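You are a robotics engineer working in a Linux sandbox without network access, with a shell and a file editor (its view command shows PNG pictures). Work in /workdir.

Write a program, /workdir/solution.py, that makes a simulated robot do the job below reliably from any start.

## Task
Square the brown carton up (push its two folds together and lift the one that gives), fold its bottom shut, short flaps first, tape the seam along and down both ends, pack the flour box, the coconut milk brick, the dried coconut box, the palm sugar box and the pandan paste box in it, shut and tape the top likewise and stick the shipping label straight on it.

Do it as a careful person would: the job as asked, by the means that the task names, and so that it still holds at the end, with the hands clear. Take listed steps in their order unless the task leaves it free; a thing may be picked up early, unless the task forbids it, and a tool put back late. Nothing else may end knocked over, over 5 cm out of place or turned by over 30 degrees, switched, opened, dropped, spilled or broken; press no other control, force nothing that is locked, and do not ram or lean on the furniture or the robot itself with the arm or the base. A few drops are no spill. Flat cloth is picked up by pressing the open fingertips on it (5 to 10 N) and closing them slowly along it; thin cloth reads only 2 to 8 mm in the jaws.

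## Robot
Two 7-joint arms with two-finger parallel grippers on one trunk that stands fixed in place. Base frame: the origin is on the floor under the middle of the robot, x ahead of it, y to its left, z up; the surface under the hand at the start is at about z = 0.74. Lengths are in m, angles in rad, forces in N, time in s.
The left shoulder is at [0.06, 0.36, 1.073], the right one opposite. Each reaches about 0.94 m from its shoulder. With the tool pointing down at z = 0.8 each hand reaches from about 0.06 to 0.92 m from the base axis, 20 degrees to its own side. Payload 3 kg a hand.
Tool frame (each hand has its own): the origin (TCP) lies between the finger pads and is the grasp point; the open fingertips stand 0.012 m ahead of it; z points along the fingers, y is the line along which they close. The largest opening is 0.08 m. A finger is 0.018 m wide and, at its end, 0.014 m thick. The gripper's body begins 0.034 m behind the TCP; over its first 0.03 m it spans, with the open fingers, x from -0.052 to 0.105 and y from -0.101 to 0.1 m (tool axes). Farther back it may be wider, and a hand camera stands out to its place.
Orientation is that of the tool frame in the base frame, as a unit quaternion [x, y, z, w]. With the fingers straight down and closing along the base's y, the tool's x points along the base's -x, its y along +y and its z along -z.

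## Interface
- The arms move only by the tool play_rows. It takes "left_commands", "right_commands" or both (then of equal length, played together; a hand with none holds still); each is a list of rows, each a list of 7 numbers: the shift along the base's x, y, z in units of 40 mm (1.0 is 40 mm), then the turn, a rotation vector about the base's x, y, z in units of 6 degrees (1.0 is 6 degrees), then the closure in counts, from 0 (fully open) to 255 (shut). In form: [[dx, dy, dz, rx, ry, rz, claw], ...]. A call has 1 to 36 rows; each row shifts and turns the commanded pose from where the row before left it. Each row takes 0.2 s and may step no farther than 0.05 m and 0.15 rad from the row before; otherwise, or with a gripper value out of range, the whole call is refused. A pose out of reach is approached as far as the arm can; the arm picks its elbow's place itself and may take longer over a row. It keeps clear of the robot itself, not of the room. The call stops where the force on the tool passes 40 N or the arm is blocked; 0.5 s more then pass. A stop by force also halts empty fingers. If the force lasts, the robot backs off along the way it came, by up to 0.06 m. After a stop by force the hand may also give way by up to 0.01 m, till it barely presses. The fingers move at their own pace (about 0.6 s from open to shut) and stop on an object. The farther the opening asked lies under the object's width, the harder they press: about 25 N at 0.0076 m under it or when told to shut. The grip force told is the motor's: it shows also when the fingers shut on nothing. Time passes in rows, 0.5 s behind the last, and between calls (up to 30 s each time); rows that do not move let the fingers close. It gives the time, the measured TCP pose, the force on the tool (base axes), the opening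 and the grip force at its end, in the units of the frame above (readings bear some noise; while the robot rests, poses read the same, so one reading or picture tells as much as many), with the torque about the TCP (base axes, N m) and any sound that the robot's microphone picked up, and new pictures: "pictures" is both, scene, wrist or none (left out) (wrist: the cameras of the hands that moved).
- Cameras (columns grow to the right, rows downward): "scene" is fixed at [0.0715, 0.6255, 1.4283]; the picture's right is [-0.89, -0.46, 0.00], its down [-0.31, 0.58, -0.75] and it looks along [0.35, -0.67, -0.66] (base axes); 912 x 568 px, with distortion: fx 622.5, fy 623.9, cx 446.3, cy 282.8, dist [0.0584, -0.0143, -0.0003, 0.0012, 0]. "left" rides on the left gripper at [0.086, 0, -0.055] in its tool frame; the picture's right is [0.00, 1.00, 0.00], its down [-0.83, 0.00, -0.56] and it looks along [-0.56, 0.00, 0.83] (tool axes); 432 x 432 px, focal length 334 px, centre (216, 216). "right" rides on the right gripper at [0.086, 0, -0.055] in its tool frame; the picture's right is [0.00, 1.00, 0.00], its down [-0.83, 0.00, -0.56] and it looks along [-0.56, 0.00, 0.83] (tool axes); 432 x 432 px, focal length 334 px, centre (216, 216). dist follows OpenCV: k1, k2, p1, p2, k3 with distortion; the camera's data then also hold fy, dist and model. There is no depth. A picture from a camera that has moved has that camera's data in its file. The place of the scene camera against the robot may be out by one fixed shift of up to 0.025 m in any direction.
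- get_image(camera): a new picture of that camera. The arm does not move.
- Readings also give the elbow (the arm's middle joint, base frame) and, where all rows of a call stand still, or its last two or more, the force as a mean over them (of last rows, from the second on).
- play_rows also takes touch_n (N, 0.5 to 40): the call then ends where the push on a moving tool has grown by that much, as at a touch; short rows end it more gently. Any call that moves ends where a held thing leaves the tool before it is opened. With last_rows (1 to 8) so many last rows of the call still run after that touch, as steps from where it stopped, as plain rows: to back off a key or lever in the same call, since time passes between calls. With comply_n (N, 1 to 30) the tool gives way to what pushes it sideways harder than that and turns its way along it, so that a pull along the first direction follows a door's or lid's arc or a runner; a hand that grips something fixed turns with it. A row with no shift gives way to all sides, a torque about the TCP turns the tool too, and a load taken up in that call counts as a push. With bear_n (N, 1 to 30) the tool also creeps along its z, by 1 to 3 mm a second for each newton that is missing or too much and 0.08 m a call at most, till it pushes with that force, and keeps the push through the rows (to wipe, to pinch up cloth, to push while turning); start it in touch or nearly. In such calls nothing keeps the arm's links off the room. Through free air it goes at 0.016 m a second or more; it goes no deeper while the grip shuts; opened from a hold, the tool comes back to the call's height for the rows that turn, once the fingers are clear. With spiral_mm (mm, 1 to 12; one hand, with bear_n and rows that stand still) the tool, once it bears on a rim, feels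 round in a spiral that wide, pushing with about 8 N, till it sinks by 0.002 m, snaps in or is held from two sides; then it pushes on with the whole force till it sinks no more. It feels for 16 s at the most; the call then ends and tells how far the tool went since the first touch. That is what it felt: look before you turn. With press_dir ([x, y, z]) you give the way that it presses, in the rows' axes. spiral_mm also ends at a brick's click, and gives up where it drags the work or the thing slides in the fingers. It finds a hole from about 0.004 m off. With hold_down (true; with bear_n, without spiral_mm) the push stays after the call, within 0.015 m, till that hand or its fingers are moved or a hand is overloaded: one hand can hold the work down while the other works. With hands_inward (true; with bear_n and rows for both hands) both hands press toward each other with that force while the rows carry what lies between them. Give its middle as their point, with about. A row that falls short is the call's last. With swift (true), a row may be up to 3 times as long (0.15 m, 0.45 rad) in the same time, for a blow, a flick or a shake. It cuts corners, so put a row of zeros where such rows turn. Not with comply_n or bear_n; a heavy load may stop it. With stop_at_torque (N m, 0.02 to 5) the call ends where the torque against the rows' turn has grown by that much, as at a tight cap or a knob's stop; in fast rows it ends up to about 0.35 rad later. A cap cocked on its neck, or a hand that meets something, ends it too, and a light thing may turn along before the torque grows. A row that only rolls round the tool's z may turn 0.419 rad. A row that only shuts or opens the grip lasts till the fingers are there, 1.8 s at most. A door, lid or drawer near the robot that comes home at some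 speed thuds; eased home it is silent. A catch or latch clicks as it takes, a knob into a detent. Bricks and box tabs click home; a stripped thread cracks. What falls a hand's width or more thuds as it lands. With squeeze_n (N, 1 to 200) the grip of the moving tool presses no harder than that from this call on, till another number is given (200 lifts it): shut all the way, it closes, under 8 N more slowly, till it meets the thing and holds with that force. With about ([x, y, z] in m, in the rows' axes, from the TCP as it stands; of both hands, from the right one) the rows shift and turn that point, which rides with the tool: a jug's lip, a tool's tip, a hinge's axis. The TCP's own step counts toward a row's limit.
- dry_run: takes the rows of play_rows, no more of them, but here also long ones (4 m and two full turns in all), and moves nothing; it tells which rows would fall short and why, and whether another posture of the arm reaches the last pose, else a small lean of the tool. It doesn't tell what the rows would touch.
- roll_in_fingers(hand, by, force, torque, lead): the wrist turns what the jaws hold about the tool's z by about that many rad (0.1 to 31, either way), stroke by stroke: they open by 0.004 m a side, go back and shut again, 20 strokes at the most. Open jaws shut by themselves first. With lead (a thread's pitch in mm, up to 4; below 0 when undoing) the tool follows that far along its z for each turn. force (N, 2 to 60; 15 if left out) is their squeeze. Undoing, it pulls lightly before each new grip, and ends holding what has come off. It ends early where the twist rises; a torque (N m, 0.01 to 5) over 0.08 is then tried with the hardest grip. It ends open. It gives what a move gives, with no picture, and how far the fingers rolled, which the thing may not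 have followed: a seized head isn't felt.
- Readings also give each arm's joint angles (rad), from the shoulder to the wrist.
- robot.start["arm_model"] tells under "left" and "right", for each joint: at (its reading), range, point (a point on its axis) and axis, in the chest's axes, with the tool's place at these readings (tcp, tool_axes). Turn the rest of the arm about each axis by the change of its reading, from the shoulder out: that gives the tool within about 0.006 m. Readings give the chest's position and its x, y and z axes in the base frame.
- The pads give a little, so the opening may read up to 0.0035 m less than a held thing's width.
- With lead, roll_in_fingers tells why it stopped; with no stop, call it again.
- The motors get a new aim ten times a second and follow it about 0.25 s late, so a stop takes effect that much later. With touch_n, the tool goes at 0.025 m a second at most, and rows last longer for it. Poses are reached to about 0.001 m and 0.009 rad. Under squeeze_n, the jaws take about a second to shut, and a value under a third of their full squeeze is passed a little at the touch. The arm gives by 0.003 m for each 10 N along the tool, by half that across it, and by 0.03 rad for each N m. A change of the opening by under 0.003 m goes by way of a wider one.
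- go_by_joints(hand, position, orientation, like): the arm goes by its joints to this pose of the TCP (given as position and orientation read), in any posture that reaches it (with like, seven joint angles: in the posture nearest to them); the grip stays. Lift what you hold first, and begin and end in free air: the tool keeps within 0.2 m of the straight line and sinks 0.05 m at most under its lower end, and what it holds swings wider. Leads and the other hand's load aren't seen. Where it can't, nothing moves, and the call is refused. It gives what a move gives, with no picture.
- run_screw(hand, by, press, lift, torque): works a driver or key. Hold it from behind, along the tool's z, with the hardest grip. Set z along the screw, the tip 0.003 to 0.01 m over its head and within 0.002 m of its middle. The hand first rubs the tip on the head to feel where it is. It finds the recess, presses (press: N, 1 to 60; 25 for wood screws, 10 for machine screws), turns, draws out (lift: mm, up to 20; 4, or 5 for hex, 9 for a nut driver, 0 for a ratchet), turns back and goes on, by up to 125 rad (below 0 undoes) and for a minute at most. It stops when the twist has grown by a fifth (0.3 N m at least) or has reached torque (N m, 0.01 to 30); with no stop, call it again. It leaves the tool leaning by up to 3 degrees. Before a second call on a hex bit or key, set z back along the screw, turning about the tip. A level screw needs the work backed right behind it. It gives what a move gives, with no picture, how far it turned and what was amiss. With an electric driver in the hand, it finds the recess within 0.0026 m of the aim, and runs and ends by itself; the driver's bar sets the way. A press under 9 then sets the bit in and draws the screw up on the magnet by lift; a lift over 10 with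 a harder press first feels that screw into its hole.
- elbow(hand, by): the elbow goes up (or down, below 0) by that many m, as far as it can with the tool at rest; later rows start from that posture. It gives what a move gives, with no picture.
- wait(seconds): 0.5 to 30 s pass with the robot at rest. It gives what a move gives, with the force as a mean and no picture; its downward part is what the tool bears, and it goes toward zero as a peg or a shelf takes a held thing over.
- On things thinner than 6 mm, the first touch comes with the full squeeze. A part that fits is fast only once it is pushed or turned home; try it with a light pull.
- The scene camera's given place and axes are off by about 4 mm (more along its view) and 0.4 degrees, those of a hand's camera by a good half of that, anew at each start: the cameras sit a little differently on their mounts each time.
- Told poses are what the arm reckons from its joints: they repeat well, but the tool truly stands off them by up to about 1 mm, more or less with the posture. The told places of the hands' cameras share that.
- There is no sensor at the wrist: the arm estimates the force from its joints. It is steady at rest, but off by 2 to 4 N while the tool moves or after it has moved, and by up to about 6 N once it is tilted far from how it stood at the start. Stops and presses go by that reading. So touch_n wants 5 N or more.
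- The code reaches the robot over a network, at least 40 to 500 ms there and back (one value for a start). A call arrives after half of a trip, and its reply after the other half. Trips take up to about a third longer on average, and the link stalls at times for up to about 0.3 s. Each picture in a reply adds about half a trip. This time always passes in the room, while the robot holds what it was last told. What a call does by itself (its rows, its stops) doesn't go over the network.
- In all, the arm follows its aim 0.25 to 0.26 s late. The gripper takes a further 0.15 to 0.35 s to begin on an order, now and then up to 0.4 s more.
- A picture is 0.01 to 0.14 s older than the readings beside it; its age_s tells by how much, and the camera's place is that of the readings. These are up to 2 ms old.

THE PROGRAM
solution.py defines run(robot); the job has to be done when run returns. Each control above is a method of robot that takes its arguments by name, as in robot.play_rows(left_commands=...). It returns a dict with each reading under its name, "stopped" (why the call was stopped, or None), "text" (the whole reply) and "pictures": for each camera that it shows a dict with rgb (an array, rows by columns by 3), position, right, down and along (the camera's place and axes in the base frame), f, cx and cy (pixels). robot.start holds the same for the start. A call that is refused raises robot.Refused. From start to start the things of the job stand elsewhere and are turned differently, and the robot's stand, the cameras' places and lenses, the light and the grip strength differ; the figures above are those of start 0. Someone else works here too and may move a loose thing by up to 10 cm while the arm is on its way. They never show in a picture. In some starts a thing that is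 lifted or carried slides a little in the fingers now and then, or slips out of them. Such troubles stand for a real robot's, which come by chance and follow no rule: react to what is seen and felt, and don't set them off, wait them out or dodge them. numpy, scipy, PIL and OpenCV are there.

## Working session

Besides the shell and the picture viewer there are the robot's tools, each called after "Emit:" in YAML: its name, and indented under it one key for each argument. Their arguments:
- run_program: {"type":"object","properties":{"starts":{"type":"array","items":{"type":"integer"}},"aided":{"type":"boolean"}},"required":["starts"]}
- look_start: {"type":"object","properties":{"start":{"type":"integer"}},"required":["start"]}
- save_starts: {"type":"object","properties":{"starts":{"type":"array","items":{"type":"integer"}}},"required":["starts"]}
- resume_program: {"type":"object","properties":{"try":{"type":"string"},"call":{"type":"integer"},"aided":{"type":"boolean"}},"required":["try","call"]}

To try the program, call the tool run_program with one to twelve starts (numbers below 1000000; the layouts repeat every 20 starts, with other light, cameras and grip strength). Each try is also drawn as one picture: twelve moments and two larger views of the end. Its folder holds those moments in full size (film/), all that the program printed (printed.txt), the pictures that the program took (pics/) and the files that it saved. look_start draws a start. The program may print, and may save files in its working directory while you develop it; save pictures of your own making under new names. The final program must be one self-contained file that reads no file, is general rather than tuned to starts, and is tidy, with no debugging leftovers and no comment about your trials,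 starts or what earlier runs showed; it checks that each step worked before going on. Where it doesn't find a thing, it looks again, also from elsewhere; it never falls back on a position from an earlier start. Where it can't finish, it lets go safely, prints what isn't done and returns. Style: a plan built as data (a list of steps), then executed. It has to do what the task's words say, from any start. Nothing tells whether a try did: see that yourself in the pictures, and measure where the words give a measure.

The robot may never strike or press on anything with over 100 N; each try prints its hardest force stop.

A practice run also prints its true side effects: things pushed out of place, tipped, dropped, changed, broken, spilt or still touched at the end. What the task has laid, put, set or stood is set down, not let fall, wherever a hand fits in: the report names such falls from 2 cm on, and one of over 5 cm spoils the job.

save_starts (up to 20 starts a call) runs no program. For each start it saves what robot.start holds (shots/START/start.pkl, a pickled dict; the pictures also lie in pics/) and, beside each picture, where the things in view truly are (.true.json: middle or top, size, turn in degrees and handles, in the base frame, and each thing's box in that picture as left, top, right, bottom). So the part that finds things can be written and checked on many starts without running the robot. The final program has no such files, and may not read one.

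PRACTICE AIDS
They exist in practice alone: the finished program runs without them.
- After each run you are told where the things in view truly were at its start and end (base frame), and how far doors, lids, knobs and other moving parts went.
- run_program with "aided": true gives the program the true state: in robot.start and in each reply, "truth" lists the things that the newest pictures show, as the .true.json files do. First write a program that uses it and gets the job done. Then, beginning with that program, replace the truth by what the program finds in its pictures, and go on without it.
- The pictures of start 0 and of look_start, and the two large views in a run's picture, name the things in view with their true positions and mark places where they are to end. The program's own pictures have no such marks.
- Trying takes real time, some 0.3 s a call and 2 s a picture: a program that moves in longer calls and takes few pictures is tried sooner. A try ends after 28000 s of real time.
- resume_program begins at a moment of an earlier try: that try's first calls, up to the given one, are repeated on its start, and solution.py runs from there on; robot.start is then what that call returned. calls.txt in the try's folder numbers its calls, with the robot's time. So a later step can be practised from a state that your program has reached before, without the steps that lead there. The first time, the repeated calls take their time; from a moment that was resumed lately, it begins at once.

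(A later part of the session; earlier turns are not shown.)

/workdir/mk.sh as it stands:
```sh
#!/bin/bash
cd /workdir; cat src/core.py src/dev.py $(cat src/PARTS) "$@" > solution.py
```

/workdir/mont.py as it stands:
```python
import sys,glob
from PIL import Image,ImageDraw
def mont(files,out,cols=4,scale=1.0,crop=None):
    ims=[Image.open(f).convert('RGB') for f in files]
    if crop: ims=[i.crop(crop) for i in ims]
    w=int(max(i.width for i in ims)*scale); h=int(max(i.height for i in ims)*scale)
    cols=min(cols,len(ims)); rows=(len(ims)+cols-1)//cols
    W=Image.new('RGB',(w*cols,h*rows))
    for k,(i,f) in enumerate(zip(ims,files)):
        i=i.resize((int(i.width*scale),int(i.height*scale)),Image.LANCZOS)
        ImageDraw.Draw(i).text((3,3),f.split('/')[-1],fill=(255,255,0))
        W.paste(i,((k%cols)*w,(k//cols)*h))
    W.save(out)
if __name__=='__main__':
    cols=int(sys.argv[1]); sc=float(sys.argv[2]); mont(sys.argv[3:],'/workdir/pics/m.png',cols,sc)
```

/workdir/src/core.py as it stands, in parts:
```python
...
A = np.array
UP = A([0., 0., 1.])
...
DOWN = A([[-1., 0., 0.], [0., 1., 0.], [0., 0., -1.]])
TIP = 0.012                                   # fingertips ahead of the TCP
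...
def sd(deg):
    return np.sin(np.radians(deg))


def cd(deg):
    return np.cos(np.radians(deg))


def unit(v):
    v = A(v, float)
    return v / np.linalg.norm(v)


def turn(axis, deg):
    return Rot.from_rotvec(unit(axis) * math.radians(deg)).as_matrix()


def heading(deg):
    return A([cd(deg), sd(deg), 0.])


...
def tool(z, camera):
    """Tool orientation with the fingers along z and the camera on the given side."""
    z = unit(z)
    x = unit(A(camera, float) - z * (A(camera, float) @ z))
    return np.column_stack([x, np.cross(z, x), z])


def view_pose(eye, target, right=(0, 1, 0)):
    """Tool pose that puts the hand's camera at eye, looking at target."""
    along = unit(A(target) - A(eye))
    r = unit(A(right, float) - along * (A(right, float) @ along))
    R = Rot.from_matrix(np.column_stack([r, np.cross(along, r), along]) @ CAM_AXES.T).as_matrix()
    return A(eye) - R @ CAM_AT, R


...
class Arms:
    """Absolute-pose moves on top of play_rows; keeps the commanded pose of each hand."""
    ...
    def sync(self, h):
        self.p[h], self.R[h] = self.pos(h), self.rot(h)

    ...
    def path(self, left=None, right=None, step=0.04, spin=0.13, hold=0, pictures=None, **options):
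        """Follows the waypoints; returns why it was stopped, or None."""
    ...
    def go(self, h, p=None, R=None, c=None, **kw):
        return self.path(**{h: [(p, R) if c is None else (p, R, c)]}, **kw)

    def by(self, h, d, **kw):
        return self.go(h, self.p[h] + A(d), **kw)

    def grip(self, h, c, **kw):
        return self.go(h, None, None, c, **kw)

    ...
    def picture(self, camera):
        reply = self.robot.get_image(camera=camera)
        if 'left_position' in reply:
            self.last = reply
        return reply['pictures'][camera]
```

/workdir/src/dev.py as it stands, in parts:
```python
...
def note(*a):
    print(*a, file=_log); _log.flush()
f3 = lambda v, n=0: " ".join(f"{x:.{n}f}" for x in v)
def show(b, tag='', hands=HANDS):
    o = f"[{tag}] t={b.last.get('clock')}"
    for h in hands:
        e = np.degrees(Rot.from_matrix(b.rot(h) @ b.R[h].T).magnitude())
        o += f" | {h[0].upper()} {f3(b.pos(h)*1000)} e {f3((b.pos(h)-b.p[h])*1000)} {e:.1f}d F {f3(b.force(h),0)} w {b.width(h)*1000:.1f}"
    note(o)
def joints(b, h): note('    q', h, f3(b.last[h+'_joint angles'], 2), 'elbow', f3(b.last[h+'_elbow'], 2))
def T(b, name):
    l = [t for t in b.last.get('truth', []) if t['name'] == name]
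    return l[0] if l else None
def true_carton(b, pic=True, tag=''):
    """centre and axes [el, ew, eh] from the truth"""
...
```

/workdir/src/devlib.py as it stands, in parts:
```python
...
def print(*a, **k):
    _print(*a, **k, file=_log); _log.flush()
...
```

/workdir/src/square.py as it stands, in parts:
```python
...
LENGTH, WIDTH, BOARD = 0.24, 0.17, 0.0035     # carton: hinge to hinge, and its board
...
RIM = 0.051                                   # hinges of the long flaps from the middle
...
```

```bash
cd /workdir; ./lg; R=$(ls -d runs/* | tail -1); tail -2 $R/calls.txt; python3 mont.py 3 0.6 $(ls $R/pics/*.png | tail -3)
```

```text
    C 512 -189 876 yaw -96.8 eh 0.00 -0.00 -1.00 res 2 bB=44 lB=89 rB=89 fB=49 lT=-0 rT=0
    q left -1.62 -0.55 2.26 1.57 0.45 1.23 -1.13 elbow 0.13 0.15 1.31
[gun] t=395.6 | L 518 -129 1050 e -0 0 -1 0.2d F -2 -1 1 w 79.6 | R 597 -503 770 e -0 -0 1 0.1d F -1 0 -1 w 21.9
[hold] t=404.5 | L 520 -130 946 e 1 -0 5 0.3d F -0 -1 14 w 78.7 | R 596 -503 1100 e -1 -0 1 0.2d F 0 1 -6 w 21.9
    C 513 -189 876 yaw -96.5 eh 0.00 0.00 -1.00 res 2 bB=83 lB=90 rB=90 fB=83 lT=-0
SHORT ['right hand out of reach, approached as far as the arm can: row 19 (row 19: joint 5 at its end (1 is at the shoulder); short by 0.004 m and 0.087 rad)']
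[up] t=410.3 | L 519 -131 945 e 0 -1 4 0.3d F -0 -3 12 w 79.1 | R 491 -496 1094 e 0 0 0 0.0d F -2 -2 -7 w 21.9
    q right 0.61 -0.95 -1.06 2.85 -2.85 0.71 -0.35 elbow -0.09 -0.55 1.29
SHORT ['right hand out of reach, approached as far as the arm can: row 1 (row 1: joint 5 at its end (1 is at the shoulder); short by 0.02 m and 0.105 rad)']
[wall] t=411.7 | L 518 -131 945 e -0 -2 4 0.4d F -0 -5 11 w 79.4 | R 490 -494 1092 e 0 0 0 0.0d F -3 -2 -7 w 21.9
    C 512 -191 876 yaw -96.5 eh 0.00 0.00 -1.00 res 2 bB=85 lB=90 rB=90 fB=85 lT=-0
115 410.3 s play_rows
116 411.7 s play_rows
```

View /workdir/pics/m.png

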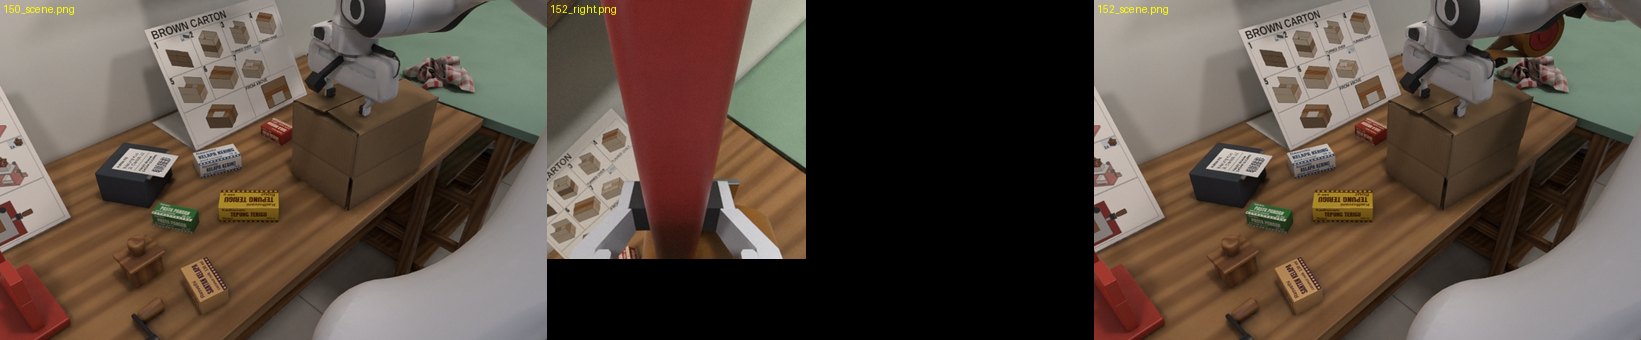

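```bash
cd /workdir; ls runs | tail -3; cat runs/030_start4/calls.txt | tail -12; cat src/tape.py; python3 - <<'E'
from kin import *
print(M['right']['at'], M['left']['at'])
E
```

```text
028_start4
029_start4
030_start4
105 383.3 s get_image
106 383.9 s get_image
107 389.1 s play_rows
108 391.9 s play_rows
109 393.8 s play_rows
110 395.6 s play_rows
111 398.7 s play_rows
112 402.3 s play_rows
113 404.5 s play_rows
114 404.9 s get_image
115 410.3 s play_rows
116 411.7 s play_rows


ROLLER = A([0.235, -0.034, 0.])               # in the gun's frame: x to its head, z up as it lies


def gun_axes(tilt, travel):
    """The gun with its head down, leading the handle by tilt degrees."""
    x, y = travel * sd(tilt) - UP * cd(tilt), -travel * cd(tilt) - UP * sd(tilt)
    return np.column_stack([x, y, np.cross(x, y)])
[ 0.1583   0.23353  0.08063  1.89124 -0.02286  1.01805  0.24888] [ 6.84200e-02  1.57100e-02 -1.92000e-03  2.11778e+00 -1.75000e-03
  1.00636e+00  6.59700e-02]
```

```bash
cd /workdir; cat > bk.py <<'E'
"""batch kinematics for offline reach studies"""
import numpy as np
from kin import M, CH, Rot, A
exec(open('/workdir/src/core.py').read().split('class Arms')[0])
def fkb(h,q):
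    m=M[h]; N=len(q); R=np.tile(np.eye(3),(N,1,1)); t=np.zeros((N,3)); P=[]; X=[]
    for i in range(7):
        a=m['axis'][i]; p=m['point'][i]; P.append(R@p+t+CH); X.append(R@a)
        K=A([[0,-a[2],a[1]],[a[2],0,-a[0]],[-a[1],a[0],0]]); d=(q[:,i]-m['at'][i])[:,None,None]
        Ri=np.eye(3)+np.sin(d)*K+(1-np.cos(d))*(K@K)
        t=np.einsum('nij,nj->ni',R,p-Ri@p)+t; R=R@Ri
    return R@m['tcp']+t+CH, R@m['tool_axes'].T, np.stack(P,1), np.stack(X,1)
def ikb(h,p,R,q,it=12,pull=0.25):
    lo,hi=M[h]['range'].T; mid=(lo+hi)/2; half=(hi-lo)/2
    for k in range(it):
        pp,RR,P,X=fkb(h,q); e=np.c_[p-pp,0.3*Rot.from_matrix(R@RR.transpose(0,2,1)).as_rotvec()]
        J=np.concatenate([np.cross(X,pp[:,None]-P),0.3*X],2).transpose(0,2,1)
        Ji=J.transpose(0,2,1)@np.linalg.inv(J@J.transpose(0,2,1)+1e-4*np.eye(6))
        g=-pull*(np.exp(-(hi-q)/0.3)-np.exp(-(q-lo)/0.3))*(k<it-3)
        dq=(Ji@e[...,None]+(np.eye(7)-Ji@J)@g[...,None])[...,0]
        dq*=np.minimum(1,0.4/(np.abs(dq).max(1)+1e-9))[:,None]; q=np.clip(q+dq,lo,hi)
    return q,np.linalg.norm(e,axis=1),np.minimum(q-lo,hi-q).min(1)
def best(h,poses,N=48,seed=0,top=1):
    lo,hi=M[h]['range'].T; q=np.random.RandomState(seed).uniform(lo,hi,(N,7)); q[0]=M[h]['at']
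    q,e,mg=ikb(h,*poses[0],q,it=45); Q=[]; S=np.full(N,9.)
    for p,R in poses:
        q,e,mg=ikb(h,p,R,q,it=8); Q.append(q); S=np.minimum(S,np.where(e>0.003,-e*10,mg))
    o=np.argsort(-S)[:top]; return [(S[i],A(Q)[:,i]) for i in o]
ROLLER=A([0.235,-0.034,0.])
def gun_axes(tilt,travel):
    x,y=travel*sd(tilt)-UP*cd(tilt),-travel*cd(tilt)-UP*sd(tilt); return np.column_stack([x,y,np.cross(x,y)])
def grasp(pitch,cam): return tool([sd(pitch),0,-cd(pitch)],[cam,0,0])
def tape_poses(top,t,Rg,pg=A([.04,0,.004]),b0=20,b1=-52):
    e=0.1355; st=[(-e,-.055,b0),(-e,0,b0),(-.12,.012,b0*.7),(-.06,.012,b0*.3),(0,.012,0),(.06,.012,b1*.4),(.12,.012,b1*.8),(e,0,b1),(e,-.055,b1)]
    out=[]
    for s,hh,b in st:
        G=gun_axes(b,t); out.append((top+t*s+UP*hh-G@ROLLER+G@pg,G@Rg))
    return out
E
python3 - <<'E'
from bk import *
import time
np.set_printoptions(precision=2,suppress=True,linewidth=150)
t0=time.time()
for pitch in (0,28):
  for cam in (-1,1):
    for yaw in (83.5,263.5):
        r=best('right',tape_poses(A([.512,-.19,.9305]),heading(yaw),grasp(pitch,cam)))[0]
        print(pitch,cam,yaw,'%.2f'%r[0],r[1][0],r[1][4],r[1][-1])
print(time.time()-t0)
E
```

```text
0 -1 83.5 -0.85 [ 2.37  0.64 -2.39  3.    2.86  0.94  0.78] [ 2.27  1.53 -1.71  2.6   2.84  0.22  1.73] [ 1.9   1.41 -1.2   1.61  2.35 -0.58  1.39]
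0 -1 263.5 -0.23 [0.31 1.57 1.1  0.17 0.35 2.54 1.81] [-0.45  1.08  1.12  1.22  0.4   2.42  1.27] [-0.97  1.24  1.19  1.35 -0.19  2.69  0.  ]
0 1 83.5 -0.80 [-0.61 -0.57  0.55  3.    2.86  0.93 -2.49] [-0.87 -1.57  1.45  2.6   2.79  0.23 -1.32] [-1.24 -1.39  1.97  1.62  2.31 -0.58 -1.72]
0 1 263.5 -0.19 [ 0.34  1.6   1.51  0.1   0.    2.56 -1.28] [-0.53  1.29  1.4   1.24  0.25  2.35 -1.67] [-1.01  1.38  1.32  1.33 -0.18  2.71 -2.95]
28 -1 83.5 0.25 [ 0.79 -1.04 -1.31  2.78 -2.47  0.32 -1.26] [ 0.72 -0.61 -0.38  2.69 -1.72  0.56 -1.34] [ 0.97  0.42  0.06  1.87 -1.39  1.37 -1.84]
28 -1 263.5 -0.37 [ 0.1   1.25  1.15  0.74 -0.14  2.31  1.48] [-0.51  0.81  1.15  1.33  0.08  2.22  0.95] [-1.2   0.95  1.15  1.61 -0.09  2.22 -0.16]
28 1 83.5 0.20 [ 0.83 -1.26 -1.4   2.83 -2.35  0.47  1.59] [ 1.12 -0.77 -0.69  2.7  -1.8   0.83  1.74] [ 1.42  0.46 -0.46  1.88 -1.23  1.21  1.26]
28 1 263.5 -0.39 [ 0.15  1.32  1.26  0.61 -0.24  2.37 -1.64] [-0.57  0.93  1.3   1.33 -0.    2.22 -2.09] [-1.29  1.18  1.35  1.6  -0.2   2.25 -3.1 ]
0.5700280666351318
```

```bash
cd /workdir; python3 - <<'E'
from bk import *
for cam in (-1,1):
  for pitch in (15,28):
    print('cam',cam,'pitch',pitch,' travel yaw 90,105,120,135,150,165,180 ; bottom/top')
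    for cx in (.41,.48,.56):
      for cy in (-.15,-.03):
        print(' ',cx,cy,' | '.join(' '.join('%5.2f'%best('right',tape_poses(A([cx,cy,z]),heading(yaw),grasp(pitch,cam)),N=24)[0][0] for yaw in range(90,181,15)) for z in (.93,.845)))
E
```

```text
cam -1 pitch 15  travel yaw 90,105,120,135,150,165,180 ; bottom/top
  0.41 -0.15 -0.29  0.08  0.19  0.16  0.04 -1.43 -2.80 | -1.30 -0.22  0.02  0.00 -0.63 -2.16 -2.56
  0.41 -0.03 -0.26  0.04  0.18  0.31  0.12 -0.27 -1.38 | -0.46 -0.83  0.00  0.01  0.08 -0.53 -1.55
  0.48 -0.15  0.06  0.22  0.27  0.12 -0.30 -1.58 -2.82 | -0.66  0.04 -0.15  0.08 -0.65 -1.42 -2.06
  0.48 -0.03  0.13  0.04  0.22  0.38  0.00 -0.36 -0.60 | -0.10 -1.11 -0.18 -0.26  0.02 -0.89 -0.83
  0.56 -0.15  0.04  0.22  0.39 -0.06 -0.43 -0.56 -2.51 | -1.12 -0.30 -0.14  0.03 -1.03 -0.63 -1.66
  0.56 -0.03  0.10 -1.05  0.16  0.16 -0.38 -0.36  0.04 | -0.32 -1.05 -0.29 -0.44 -0.72 -0.49  0.03
cam -1 pitch 28  travel yaw 90,105,120,135,150,165,180 ; bottom/top
  0.41 -0.15 -1.49  0.16  0.19  0.15  0.05 -2.25 -3.33 | -0.34  0.06  0.11  0.17  0.04 -0.85 -3.32
  0.41 -0.03  0.02  0.23  0.36  0.39  0.38  0.21 -0.41 | -0.06  0.11  0.28  0.30  0.27  0.06 -0.83
  0.48 -0.15  0.23  0.33  0.35  0.38  0.19 -0.83 -4.96 |  0.14  0.25  0.26  0.25  0.05 -1.09 -4.76
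  0.48 -0.03  0.23  0.41  0.53  0.44  0.35  0.10 -0.32 |  0.10  0.16  0.40  0.28  0.15 -0.20 -0.92
  0.56 -0.15  0.44  0.55  0.20  0.33  0.09 -0.21 -3.31 |  0.16 -0.36  0.44  0.14 -0.22 -0.72 -1.22
  0.56 -0.03  0.40  0.49  0.59  0.35  0.21  0.02  0.08 |  0.11 -1.44  0.48  0.25  0.03 -0.48  0.06
cam 1 pitch 15  travel yaw 90,105,120,135,150,165,180 ; bottom/top
  0.41 -0.15 -0.44  0.06  0.17  0.18  0.07 -1.42 -2.62 | -1.33 -0.23  0.05  0.03 -0.62 -2.31 -2.73
  0.41 -0.03 -1.37  0.09  0.21  0.29  0.10 -0.24 -1.65 | -1.65 -1.38  0.00  0.03  0.08 -0.57 -1.95
  0.48 -0.15  0.11  0.21  0.27  0.10 -0.28 -2.29 -2.80 | -1.14  0.03  0.01  0.08 -0.69 -1.57 -2.05
  0.48 -0.03 -1.66 -1.17  0.21  0.35  0.00 -0.66 -1.03 | -1.45 -1.12 -0.04 -0.11  0.01 -1.47 -1.04
  0.56 -0.15 -1.18  0.11  0.32 -0.04 -0.67 -0.86 -2.50 | -1.14  0.00 -0.06  0.01 -1.51 -0.87 -1.67
  0.56 -0.03 -1.99 -1.07  0.23  0.15 -0.36 -0.36  0.02 | -1.69 -1.06 -0.06 -0.30 -0.77 -0.76 -0.21
cam 1 pitch 28  travel yaw 90,105,120,135,150,165,180 ; bottom/top
  0.41 -0.15  0.00  0.12  0.19  0.15  0.11 -2.36 -2.47 | -0.53  0.04  0.11  0.17  0.06 -0.85 -2.76
  0.41 -0.03 -0.58  0.18  0.35  0.39  0.38  0.23 -0.42 | -1.45 -2.71  0.26  0.29  0.26  0.09 -0.81
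  0.48 -0.15  0.19  0.32  0.27  0.39  0.20 -0.83 -2.64 | -2.25  0.23  0.25  0.25  0.08 -1.01 -3.49
  0.48 -0.03  0.12  0.39  0.51  0.34  0.33  0.12 -0.43 | -1.93 -2.56 -0.45  0.25  0.13 -0.31 -1.19
  0.56 -0.15  0.40  0.54  0.35  0.33  0.10 -0.33 -2.77 | -2.08 -0.33  0.27  0.12 -0.37 -0.99 -2.32
  0.56 -0.03 -0.71  0.28  0.53  0.35  0.24  0.03  0.05 | -2.81 -2.50 -0.25  0.25  0.04 -0.81  0.02
```

```bash
cd /workdir
cat > exp/t1.py <<'E'
def run(robot):
    b = Arms(robot)
    c, R = true_carton(b); u = unit(R[:, 0] * [1, 1, 0]); t = -u; w = np.cross(UP, u)
    top = c + UP * (RIM + BOARD)
    hp = A([0.558, -0.5118, 0.769]); G = turn(UP, 12.3); pg = A([0.028, 0, 0.004]); Rg = tool([sd(28), 0, -cd(28)], [-1, 0, 0])
    b.go('right', hp + G @ pg + UP * 0.1, G @ Rg); b.go('right', hp + G @ pg, step=0.02); b.grip('right', 255); show(b, 'gun')
    b.by('right', UP * 0.36, step=0.03, pictures='wrist')
    def pose(s, h, tilt):
        Gn = gun_axes(tilt, t); q = top + t * s + UP * h
        return q - Gn @ ROLLER + Gn @ pg, Gn @ Rg
    e = -0.1235 - 0.012
    p, R = pose(e - 0.06, 0.03, 15)
    b.last = robot.go_by_joints(hand='right', position=list(p), orientation=list(Rot.from_matrix(R).as_quat()), like=[0.79, -1.04, -1.31, 2.78, -2.47, 0.32, -1.26]); b.sync('right')
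    show(b, 'up'); joints(b, 'right')
    b.go('left', top + t * 0.06 + UP * (TIP + 0.004), step=0.008)
    b.by('left', -UP * 0.007, step=0.002, hold=3); show(b, 'hold'); true_carton(b)
    b.go('right', *pose(e - 0.015, -0.05, 20), hold=3, pictures='both'); show(b, 'wall'); joints(b, 'right')
    true_carton(b, False)
E
./mk.sh exp/t1.py
```

```text
(no output)
```

Emit:
resume_program:
  try: "runs/030_start4"
  call: 107
  aided: true

```text
start 4: the program crashed; ended at 401 s after 6 calls; force stops 0; side effects: kit gun is still touched; picture: runs/031_start4/film.png
truly, at the start (base frame, m): brown carton middle [0.518, -0.103, 0.742], turned -90.0 degrees; flour box middle [0.556, 0.106, 0.76], turned 20.0 degrees; brown carton inside top [0.473, -0.103, 0.828], turned -90.0 degrees; coconut milk brick middle [0.492, 0.274, 0.758], turned -14.0 degrees; dried coconut box middle [0.75, 0.028, 0.759], turned -112.0 degrees; palm sugar box middle [0.741, -0.165, 0.757], turned 2.0 degrees; pandan paste box middle [0.663, 0.21, 0.757], turned -151.0 degrees; shipping label middle [0.79, 0.185, 0.815], turned -59.0 degrees; wooden pusher middle [0.603, 0.325, 0.781], turned -90.0 degrees; brown carton back top flap middle [0.612, -0.273, 0.752], turned to 0.0 degrees (shut 90.0, open 0.0); brown carton front top flap middle [0.612, -0.103, 0.742], turned to 0.0 degrees (shut 90.0, open 0.0); brown carton back wall middle [0.518, -0.273, 0.752], turned to 178.0 degrees (shut 90.0, open 0.0); brown carton left top flap middle [0.608, -0.068, 0.749], turned to 0.0 degrees (shut 90.0, open 0.0); crank handle middle [0.49, 0.376, 0.753], turned 0.0 degrees; carton leaflet middle [0.932, -0.185, 0.873], turned -90.0 degrees; brown carton left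 wall middle [0.518, -0.068, 0.749], turned to 2.0 degrees (shut 90.0, open 0.0)
truly, at the end (base frame, m): brown carton middle [0.425, -0.181, 0.876], turned -97.0 degrees; flour box middle [0.582, 0.085, 0.76], turned 44.0 degrees; brown carton inside top [0.511, -0.192, 0.921], turned -97.0 degrees; coconut milk brick middle [0.492, 0.274, 0.758], turned -14.0 degrees; dried coconut box middle [0.75, 0.028, 0.759], turned -112.0 degrees; palm sugar box middle [0.741, -0.165, 0.757], turned 2.0 degrees; pandan paste box middle [0.663, 0.21, 0.757], turned -151.0 degrees; shipping label middle [0.79, 0.185, 0.815], turned -59.0 degrees; red tape gun middle [0.644, -0.475, 1.104], turned 13.0 degrees; brown carton back bottom flap middle [0.568, -0.193, 0.958], turned to 44.3 degrees (shut 90.0, open 0.0); brown carton front bottom flap middle [0.457, -0.185, 0.955], turned to 49.4 degrees (shut 90.0, open 0.0); brown carton left bottom flap middle [0.523, -0.111, 0.924], turned to 88.7 degrees (shut 90.0, open 0.0); brown carton left wall middle [0.527, -0.068, 0.876], turned to 92.0 degrees (shut 90.0, open 0.0); brown carton right bottom flap middle [0.5, -0.267, 0.924], turned to 88.8 degrees (shut 90.0, open 0.0); brown carton back wall middle [0.598, -0.197, 0.876], turned to 88.0 degrees (shut 90.0, open 0.0); brown carton right wall middle [0.496, -0.31, 0.876], turned to 92.0 degrees (shut 90.0, open 0.0)
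truly, parts that move: brown carton back top flap turns from 90 (shut) to 0 (open) degrees: 0 at the start, 0 to 0 on the way, 0 at the end; brown carton front top flap turns from 90 (shut) to 0 (open) degrees: 0 at the start, 0 to 0 on the way, 0 at the end; brown carton back wall turns from 90 (shut) to 0 (open) degrees: 178 at the start, 88 to 178 on the way, 88 at the end; brown carton left top flap turns from 90 (shut) to 0 (open) degrees: 0 at the start, 0 to 0 on the way, -0 at the end; brown carton left wall turns from 90 (shut) to 0 (open) degrees: 2 at the start, 2 to 92 on the way, 92 at the end; brown carton front bottom flap turns from 90 (shut) to 0 (open) degrees: 49.4 at the start, 49.4 to 49.4 on the way, 49.4 at the end; brown carton left bottom flap turns from 90 (shut) to 0 (open) degrees: 88.7 at the start, 88.7 to 88.7 on the way, 88.7 at the end; brown carton back bottom flap turns from 90 (shut) to 0 (open) degrees: 44.3 at the start, 44.3 to 44.3 on the way, 44.3 at the end
Traceback (most recent call last):
  File "solution.py", line 392, in run
    b.last = robot.go_by_joints(hand='right', position=list(p), orientation=list(Rot.from_matrix(R).as_quat()), like=[0.79, -1.04, -1.31, 2.78, -2.47, 0.32, -1.26]); b.sync('right')
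             ~~~~~~~~~~~~~~~~~~^^^^^^^^^^^^^^^^^^^^^^^^^^^^^^^^^^^^^^^^^^^^^^^^^^^^^^^^^^^^^^^^^^^^^^^^^^^^^^^^^^^^^^^^^^^^^^^^^^^^^^^^^^^^^^^^^^^^^^^^^^^^^^^^^^^^^
Refused: it found no way there; nothing moved
```

```bash
cd /workdir; ./lg; R=$(ls -d runs/* | tail -1); tail -2 $R/calls.txt; python3 mont.py 3 0.7 $(ls $R/pics/*right.png | tail -2) $(ls $R/pics/*scene.png | tail -1)
```

```text
    C 512 -189 876 yaw -96.7 eh 0.00 0.00 -1.00 res 2 bB=44 lB=89 rB=89 fB=49 lT=-0
[gun] t=396.5 | L 518 -129 1050 e 0 -0 0 0.2d F -0 -0 1 w 79.6 | R 585 -506 773 e -0 0 0 0.3d F -2 -2 -0 w 21.9
    b.last = robot.go_by_joints(hand='right', position=list(p), orientation=list(Rot.from_matrix(R).as_quat()), like=[0.79, -1.04, -1.31, 2.78, -2.47, 0.32, -1.26]); b.sync('right')
             ~~~~~~~~~~~~~~~~~~^^^^^^^^^^^^^^^^^^^^^^^^^^^^^^^^^^^^^^^^^^^^^^^^^^^^^^^^^^^^^^^^^^^^^^^^^^^^^^^^^^^^^^^^^^^^^^^^^^^^^^^^^^^^^^^^^^^^^^^^^^^^^^^^^^^^^
           ~~~~~~~~~~~~^^
Refused: it found no way there; nothing moved
111 396.5 s play_rows
112 399.9 s play_rows
```

View /workdir/pics/m.png

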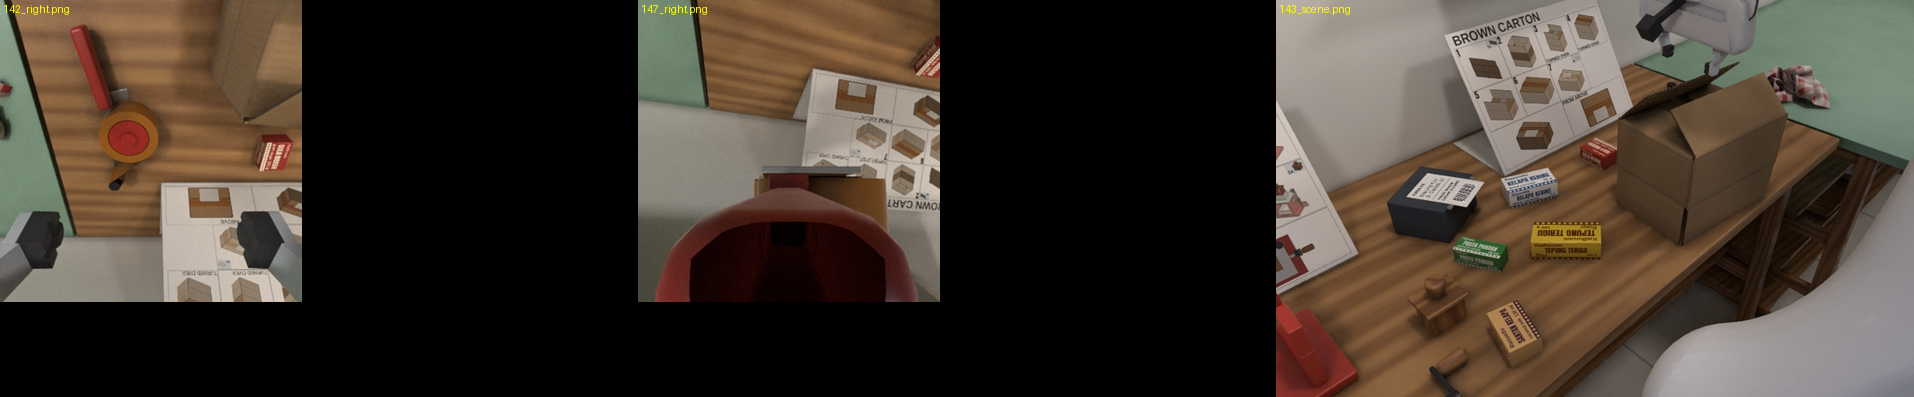

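```bash
cd /workdir; cat > exp/t2.py <<'E'
def run(robot):
    b = Arms(robot)
    c = A([0.512, -0.189, 0.876]); u = heading(-96.7); t = -u; w = np.cross(UP, u)
    top = c + UP * (RIM + BOARD)
    pg = A([0.028, 0, 0.004]); Rg = tool([sd(28), 0, -cd(28)], [-1, 0, 0])
    def pose(s, h, tilt):
        Gn = gun_axes(tilt, t); q = top + t * s + UP * h
        return q - Gn @ ROLLER + Gn @ pg, Gn @ Rg
    e = -0.1235 - 0.012
    p, R = pose(e - 0.06, 0.03, 15)
    b.go('right', A([0.58, -0.6, 1.2]), tool([sd(40), 0, -cd(40)], [0, -1, 0])); joints(b, 'right')
    b.go('right', p, R)
    show(b, 'up'); joints(b, 'right')
    b.go('left', top + t * 0.06 + UP * (TIP + 0.004), step=0.008)
    b.by('left', -UP * 0.007, step=0.002, hold=3); show(b, 'hold'); true_carton(b)
    b.go('right', *pose(e - 0.015, -0.05, 20), hold=3, pictures='both'); show(b, 'wall'); joints(b, 'right')
    true_carton(b, False)
E
./mk.sh exp/t2.py
```

```text
(no output)
```

Emit:
resume_program:
  try: "runs/031_start4"
  call: 112
  aided: true

```text
start 4: the program ran to its end; ended at 415 s after 6 calls; force stops 0; side effects: kit carton back bottom is still touched; kit carton front bottom is still touched; kit gun is still touched; picture: runs/032_start4/film.png
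truly, at the start (base frame, m): brown carton middle [0.518, -0.103, 0.742], turned -90.0 degrees; flour box middle [0.556, 0.106, 0.76], turned 20.0 degrees; brown carton inside top [0.473, -0.103, 0.828], turned -90.0 degrees; coconut milk brick middle [0.492, 0.274, 0.758], turned -14.0 degrees; dried coconut box middle [0.75, 0.028, 0.759], turned -112.0 degrees; palm sugar box middle [0.741, -0.165, 0.757], turned 2.0 degrees; pandan paste box middle [0.663, 0.21, 0.757], turned -151.0 degrees; shipping label middle [0.79, 0.185, 0.815], turned -59.0 degrees; wooden pusher middle [0.603, 0.325, 0.781], turned -90.0 degrees; brown carton back top flap middle [0.612, -0.273, 0.752], turned to 0.0 degrees (shut 90.0, open 0.0); brown carton front top flap middle [0.612, -0.103, 0.742], turned to 0.0 degrees (shut 90.0, open 0.0); brown carton back wall middle [0.518, -0.273, 0.752], turned to 178.0 degrees (shut 90.0, open 0.0); brown carton left top flap middle [0.608, -0.068, 0.749], turned to 0.0 degrees (shut 90.0, open 0.0); crank handle middle [0.49, 0.376, 0.753], turned 0.0 degrees; carton leaflet middle [0.932, -0.185, 0.873], turned -90.0 degrees; brown carton left wall middle [0.518, -0.068, 0.749], turned to 2.0 degrees (shut 90.0, open 0.0)
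truly, at the end (base frame, m): brown carton middle [0.426, -0.181, 0.876], turned -97.0 degrees; flour box middle [0.582, 0.085, 0.76], turned 44.0 degrees; brown carton inside top [0.512, -0.192, 0.921], turned -97.0 degrees; coconut milk brick middle [0.492, 0.274, 0.758], turned -14.0 degrees; dried coconut box middle [0.75, 0.028, 0.759], turned -112.0 degrees; palm sugar box middle [0.741, -0.165, 0.757], turned 2.0 degrees; pandan paste box middle [0.663, 0.21, 0.757], turned -151.0 degrees; shipping label middle [0.79, 0.185, 0.815], turned -59.0 degrees; brown carton left bottom flap middle [0.524, -0.111, 0.923], turned to 89.7 degrees (shut 90.0, open 0.0); brown carton back bottom flap middle [0.556, -0.192, 0.93], turned to 86.7 degrees (shut 90.0, open 0.0); brown carton front bottom flap middle [0.468, -0.187, 0.93], turned to 86.8 degrees (shut 90.0, open 0.0); brown carton left wall middle [0.527, -0.068, 0.876], turned to 92.0 degrees (shut 90.0, open 0.0); red tape gun middle [0.51, -0.44, 1.007], turned 37.0 degrees; brown carton back wall middle [0.599, -0.197, 0.876], turned to 88.0 degrees (shut 90.0, open 0.0); brown carton right bottom flap middle [0.501, -0.267, 0.923], turned to 89.7 degrees (shut 90.0, open 0.0); brown carton left top flap middle [0.527, -0.068, 0.786], turned to -0.0 degrees (shut 90.0, open 0.0)
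truly, parts that move: brown carton back top flap turns from 90 (shut) to 0 (open) degrees: 0 at the start, 0 to 0 on the way, 0 at the end; brown carton front top flap turns from 90 (shut) to 0 (open) degrees: 0 at the start, 0 to 1.3 on the way, 0.6 at the end; brown carton back wall turns from 90 (shut) to 0 (open) degrees: 178 at the start, 88 to 178 on the way, 88 at the end; brown carton left top flap turns from 90 (shut) to 0 (open) degrees: 0 at the start, 0 to 0 on the way, -0 at the end; brown carton left wall turns from 90 (shut) to 0 (open) degrees: 2 at the start, 2 to 92 on the way, 92 at the end; brown carton front bottom flap turns from 90 (shut) to 0 (open) degrees: 49.4 at the start, 49.4 to 86.8 on the way, 86.8 at the end; brown carton left bottom flap turns from 90 (shut) to 0 (open) degrees: 88.7 at the start, 88.7 to 89.7 on the way, 89.7 at the end; brown carton back bottom flap turns from 90 (shut) to 0 (open) degrees: 44.3 at the start, 44.3 to 86.7 on the way, 86.7 at the end
```

```bash
cd /workdir; ./lg; R=$(ls -d runs/* | tail -1); tail -2 $R/calls.txt; python3 mont.py 3 0.7 $(ls $R/pics/*right.png | tail -1) $(ls $R/pics/*scene.png | tail -1)
```

```text
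    q right -0.24 -0.27 -0.22 2.25 0.46 0.56 -2.35 elbow 0.05 -0.38 1.40
[up] t=406.5 | L 518 -129 1050 e -0 0 0 0.0d F -1 0 1 w 79.6 | R 476 -467 1152 e 1 1 0 0.8d F -3 -3 -5 w 21.9
    q right 0.27 -0.79 -0.50 2.97 0.28 -0.19 -3.47 elbow -0.10 -0.44 1.35
[hold] t=412.4 | L 519 -130 945 e 0 -0 5 0.4d F -0 1 14 w 78.4 | R 476 -467 1152 e 1 1 0 0.4d F -3 -3 -6 w 21.9
    C 513 -189 876 yaw -96.5 eh 0.00 -0.00 -1.00 res 2 bB=85 lB=90 rB=90 fB=85 lT=-0 fT=1
SHORT ['right hand out of reach, approached as far as the arm can: row 3 (row 3: joint 4, 6, 7 at its end (1 is at the shoulder); short by 0.011 m and 0.017 rad)']
[wall] t=414.6 | L 519 -130 943 e 0 -0 4 0.4d F 0 -1 13 w 78.7 | R 482 -443 1074 e 0 0 0 0.0d F -2 -2 -7 w 21.9
    q right 0.77 -0.74 -0.93 3.03 0.38 -0.56 -3.63 elbow -0.02 -0.53 1.34
    C 513 -189 876 yaw -96.5 eh 0.00 0.00 -1.00 res 2 bB=87 lB=90 rB=90 fB=87 lT=-0
117 412.8 s get_image
118 414.6 s play_rows
```

View /workdir/pics/m.png

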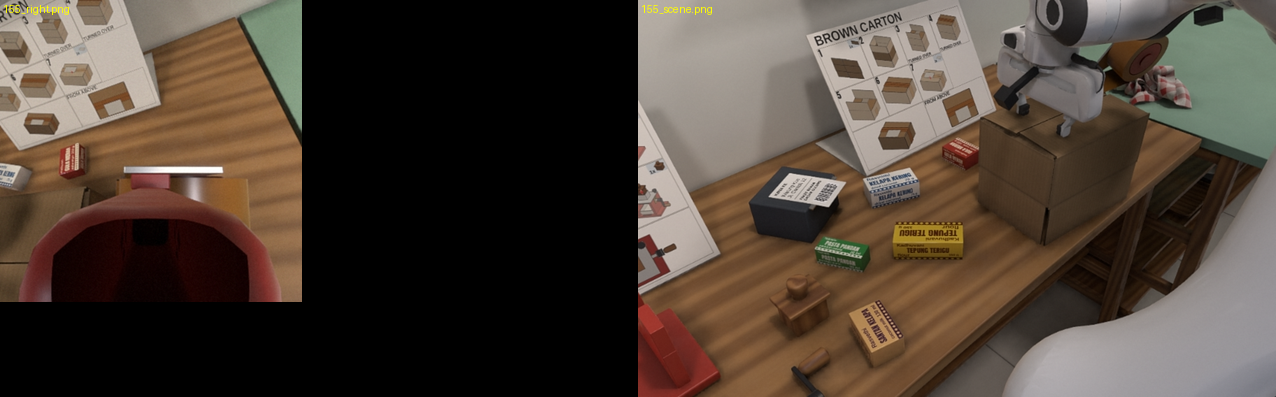

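```bash
cd /workdir; cat > exp/t3.py <<'E'
def run(robot):
    b = Arms(robot)
    c = A([0.513, -0.189, 0.876]); u = heading(-96.5); t = -u; w = np.cross(UP, u)
    top = c + UP * (RIM + BOARD)
    pg = A([0.028, 0, 0.004]); Rg = tool([sd(28), 0, -cd(28)], [-1, 0, 0])
    def pose(s, h, tilt):
        Gn = gun_axes(tilt, t); q = top + t * s + UP * h
        return q - Gn @ ROLLER + Gn @ pg, Gn @ Rg
    e = -0.1235 - 0.012
    p, R = pose(e - 0.06, 0.03, 15)
    try:
        b.last = robot.go_by_joints(hand='right', position=list(p), orientation=list(Rot.from_matrix(R).as_quat()), like=[0.79, -1.04, -1.31, 2.78, -2.47, 0.32, -1.26]); b.sync('right')
    except robot.Refused as x: note(x)
    show(b, 'up'); joints(b, 'right')
    b.go('right', *pose(e - 0.015, -0.05, 20), hold=3); show(b, 'wall'); joints(b, 'right')
    b.go('right', *pose(e + 0.012, -0.05, 20), step=0.003, hold=4, pictures='both'); show(b, 'press'); true_carton(b, False)
    b.go('right', *pose(e + 0.012, -0.015, 20), step=0.004, hold=2); show(b, 'rolled up')
    for a in (20, 45, 70, 90):
        b.go('right', *pose(-0.1235 - 0.012 * cd(a) + 0.011 * cd(a), 0.012 * sd(a) - 0.003 * sd(a), 20), step=0.003, hold=1); show(b, a)
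    b.picture('left')
    b.go('right', *pose(-0.07, 0.009, 20), step=0.005, hold=2, pictures='both'); show(b, 'top'); joints(b, 'right'); true_carton(b, False); b.picture('left')
    b.go('right', *pose(-0.07, 0.07, 20), step=0.005, hold=2, pictures='both'); show(b, 'lifted'); b.picture('left')
E
./mk.sh exp/t3.py
```

```text
(no output)
```

Emit:
resume_program:
  try: "runs/032_start4"
  call: 117
  aided: true

```text
start 4: the program ran to its end; ended at 438 s after 13 calls; force stops 0; side effects: kit carton back bottom is still touched; kit carton front bottom is still touched; kit gun is still touched; picture: runs/033_start4/film.png
truly, at the start (base frame, m): brown carton middle [0.518, -0.103, 0.742], turned -90.0 degrees; flour box middle [0.556, 0.106, 0.76], turned 20.0 degrees; brown carton inside top [0.473, -0.103, 0.828], turned -90.0 degrees; coconut milk brick middle [0.492, 0.274, 0.758], turned -14.0 degrees; dried coconut box middle [0.75, 0.028, 0.759], turned -112.0 degrees; palm sugar box middle [0.741, -0.165, 0.757], turned 2.0 degrees; pandan paste box middle [0.663, 0.21, 0.757], turned -151.0 degrees; shipping label middle [0.79, 0.185, 0.815], turned -59.0 degrees; wooden pusher middle [0.603, 0.325, 0.781], turned -90.0 degrees; brown carton back top flap middle [0.612, -0.273, 0.752], turned to 0.0 degrees (shut 90.0, open 0.0); brown carton front top flap middle [0.612, -0.103, 0.742], turned to 0.0 degrees (shut 90.0, open 0.0); brown carton back wall middle [0.518, -0.273, 0.752], turned to 178.0 degrees (shut 90.0, open 0.0); brown carton left top flap middle [0.608, -0.068, 0.749], turned to 0.0 degrees (shut 90.0, open 0.0); crank handle middle [0.49, 0.376, 0.753], turned 0.0 degrees; carton leaflet middle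 [0.932, -0.185, 0.873], turned -90.0 degrees; brown carton left wall middle [0.518, -0.068, 0.749], turned to 2.0 degrees (shut 90.0, open 0.0)
truly, at the end (base frame, m): brown carton middle [0.426, -0.181, 0.876], turned -97.0 degrees; flour box middle [0.582, 0.085, 0.76], turned 44.0 degrees; brown carton inside top [0.512, -0.192, 0.921], turned -97.0 degrees; coconut milk brick middle [0.492, 0.274, 0.758], turned -14.0 degrees; dried coconut box middle [0.75, 0.028, 0.759], turned -112.0 degrees; palm sugar box middle [0.741, -0.165, 0.757], turned 2.0 degrees; pandan paste box middle [0.663, 0.21, 0.757], turned -151.0 degrees; shipping label middle [0.79, 0.185, 0.815], turned -59.0 degrees; brown carton left bottom flap middle [0.524, -0.111, 0.923], turned to 89.7 degrees (shut 90.0, open 0.0); brown carton back bottom flap middle [0.556, -0.191, 0.929], turned to 87.3 degrees (shut 90.0, open 0.0); brown carton front bottom flap middle [0.469, -0.187, 0.929], turned to 87.2 degrees (shut 90.0, open 0.0); brown carton left wall middle [0.527, -0.068, 0.876], turned to 91.9 degrees (shut 90.0, open 0.0); red tape gun middle [0.519, -0.357, 1.116], turned 38.0 degrees; brown carton back wall middle [0.599, -0.196, 0.876], turned to 88.0 degrees (shut 90.0, open 0.0); brown carton left top flap middle [0.527, -0.068, 0.786], turned to -0.0 degrees (shut 90.0, open 0.0); brown carton front top flap middle [0.427, -0.182, 0.783], turned to 0.8 degrees (shut 90.0, open 0.0)
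truly, parts that move: brown carton back top flap turns from 90 (shut) to 0 (open) degrees: 0 at the start, 0 to 0 on the way, 0 at the end; brown carton front top flap turns from 90 (shut) to 0 (open) degrees: 0 at the start, 0 to 0.8 on the way, 0.8 at the end; brown carton back wall turns from 90 (shut) to 0 (open) degrees: 178 at the start, 88 to 178 on the way, 88 at the end; brown carton left top flap turns from 90 (shut) to 0 (open) degrees: 0 at the start, 0 to 0 on the way, -0 at the end; brown carton left wall turns from 90 (shut) to 0 (open) degrees: 2 at the start, 2 to 92 on the way, 91.9 at the end; brown carton back bottom flap turns from 90 (shut) to 0 (open) degrees: 44.3 at the start, 44.3 to 87.3 on the way, 87.3 at the end; brown carton front bottom flap turns from 90 (shut) to 0 (open) degrees: 49.4 at the start, 49.4 to 87.2 on the way, 87.2 at the end; brown carton left bottom flap turns from 90 (shut) to 0 (open) degrees: 88.7 at the start, 88.7 to 89.7 on the way, 89.7 at the end
```

```bash
cd /workdir; ./lg; R=$(ls -d runs/* | tail -1); tail -2 $R/calls.txt; python3 mont.py 3 1 $(ls $R/pics/*left.png | tail -3)
```

```text
it found no way there; nothing moved
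[up] t=412.8 | L 519 -130 945 e 0 0 0 0.0d F -0 1 14 w 78.4 | R 476 -468 1152 e 0 0 0 0.0d F -3 -3 -6 w 21.9
    q right 0.26 -0.79 -0.50 2.97 0.28 -0.20 -3.47 elbow -0.10 -0.44 1.35
SHORT ['right hand out of reach, approached as far as the arm can: row 3 (row 3: joint 4, 6, 7 at its end (1 is at the shoulder); short by 0.011 m and 0.017 rad)']
[wall] t=415.2 | L 519 -130 944 e -0 0 -1 0.0d F 1 -0 13 w 78.9 | R 482 -444 1073 e 0 0 0 0.0d F -2 -4 -5 w 21.9
    q right 0.77 -0.74 -0.94 3.03 0.36 -0.56 -3.62 elbow -0.02 -0.53 1.34
SHORT ['right hand out of reach, approached as far as the arm can: row 4 (row 4: joint 4, 6, 7 at its end (1 is at the shoulder); short by 0.004 m and 0.0 rad)']
[press] t=416.9 | L 519 -130 944 e -0 0 -1 0.1d F 1 0 13 w 78.9 | R 483 -436 1072 e 0 0 0 0.0d F -3 -2 -5 w 21.9
    C 513 -189 876 yaw -96.5 eh 0.00 0.00 -1.00 res 2 bB=87 lB=90 rB=90 fB=87 lT=-0
[rolled up] t=420.6 | L 519 -129 943 e 0 1 -1 0.2d F 0 -0 12 w 78.9 | R 483 -414 1098 e -0 -0 -1 1.4d F -3 -6 -6 w 22.1
[20] t=423.1 | L 519 -129 943 e 0 1 -2 0.2d F -0 1 11 w 78.9 | R 483 -414 1116 e -0 1 -0 0.4d F -2 -1 -6 w 21.9
[45] t=424.7 | L 519 -129 943 e 0 1 -2 0.2d F -0 -0 12 w 78.9 | R 483 -413 1120 e -0 1 -0 0.5d F -2 -1 -6 w 21.9
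[70] t=426.0 | L 519 -129 943 e 0 1 -2 0.2d F -1 0 12 w 78.9 | R 483 -413 1122 e -0 1 -0 0.4d F -2 -0 -6 w 21.9
[90] t=427.4 | L 519 -129 943 e 0 1 -2 0.2d F -1 0 12 w 78.9 | R 483 -413 1122 e -0 0 -1 0.5d F -2 -0 -6 w 21.9
[top] t=431.6 | L 519 -129 943 e -0 1 -2 0.2d F -1 -1 11 w 78.9 | R 490 -360 1122 e 1 0 0 0.4d F -3 -2 -7 w 21.9
    q right 0.41 -0.59 -0.31 3.02 0.33 -0.46 -3.17 elbow -0.03 -0.43 1.38
    C 513 -189 876 yaw -95.8 eh -0.00 -0.00 -1.00 res 2 bB=87 lB=90 fB=87 lT=-0 fT=1
[lifted] t=436.6 | L 519 -129 943 e -0 1 -2 0.2d F -1 -1 12 w 78.9 | R 490 -360 1183 e 0 0 0 0.5d F -2 -2 -6 w 21.9
128 436.6 s play_rows
129 437.5 s get_image
```

View /workdir/pics/m.png

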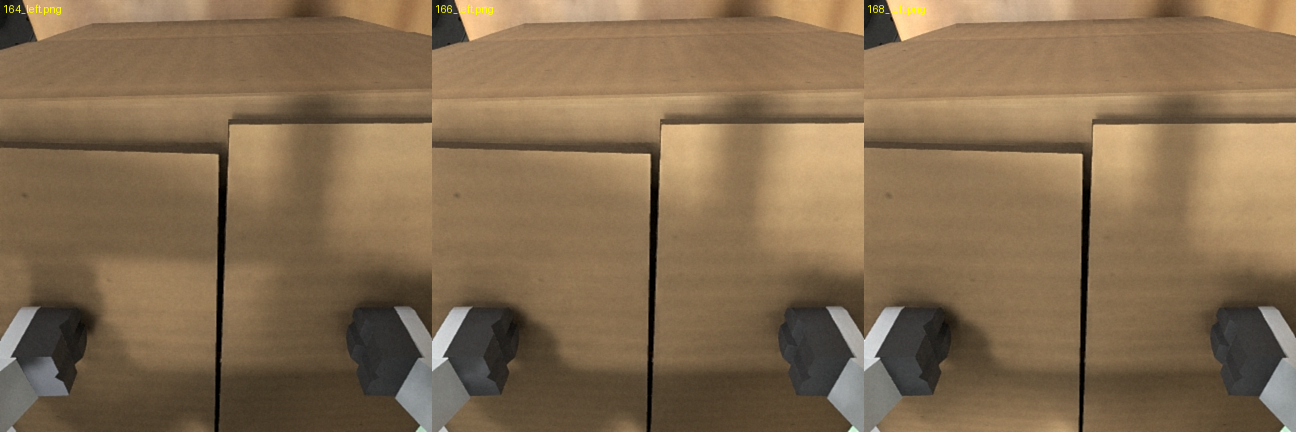

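```bash
cd /workdir; cat > exp/g4.py <<'E'
def run(robot):
    b = Arms(robot)
    p, R = view_pose([0.5, -0.12, 0.92], [0.5, -0.48, 0.88], (-1, 0, 0))
    b.path(left=[(A([0.5, 0.0, 1.05]), R), (p, R)], right=[(A([0.45, -0.5, 1.0]), DOWN)], pictures='wrist')
    for pitch, cam, px, pz in ((0, -1, 0.05, 0), (0, -1, 0.05, -0.01), (20, -1, 0.05, 0), (0, 1, 0.05, 0), (25, 1, 0.05, 0)):
        b.picture('left'); g = T(b, 'red tape gun'); note(g['handles'], g['yaw'], g['tilt'])
        hp = A(g['handles'][0]); G = turn(UP, g['yaw']); pg = A([px, 0, pz]); Rg = tool([sd(pitch), 0, -cd(pitch)], [cam, 0, 0])
        if cam == 1 and pitch == 0: b.go('right', hp + UP * 0.15, turn(UP, 90) @ DOWN)
        b.go('right', hp + G @ pg + UP * 0.1, G @ Rg); b.go('right', hp + G @ pg, step=0.02); b.grip('right', 255); show(b, 'gun', ['right'])
        b.by('right', UP * 0.13, step=0.02, hold=5); b.picture('left'); g = T(b, 'red tape gun')
        note((pitch, cam, px, pz), 'handle', f3(G.T @ (A(g['handles'][0]) - hp - UP * 0.13) * 1000), 'centre', f3(G.T @ (A(g['centre']) - hp - UP * 0.13) * 1000), 'tilt', g['tilt'], 'moment', b.last['right_moment'], b.last['right_finger_force'])
        b.by('right', -UP * 0.13, step=0.01, hold=2); b.grip('right', 0); b.by('right', UP * 0.15)
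E
./mk.sh exp/g4.py
```

```text
(no output)
```

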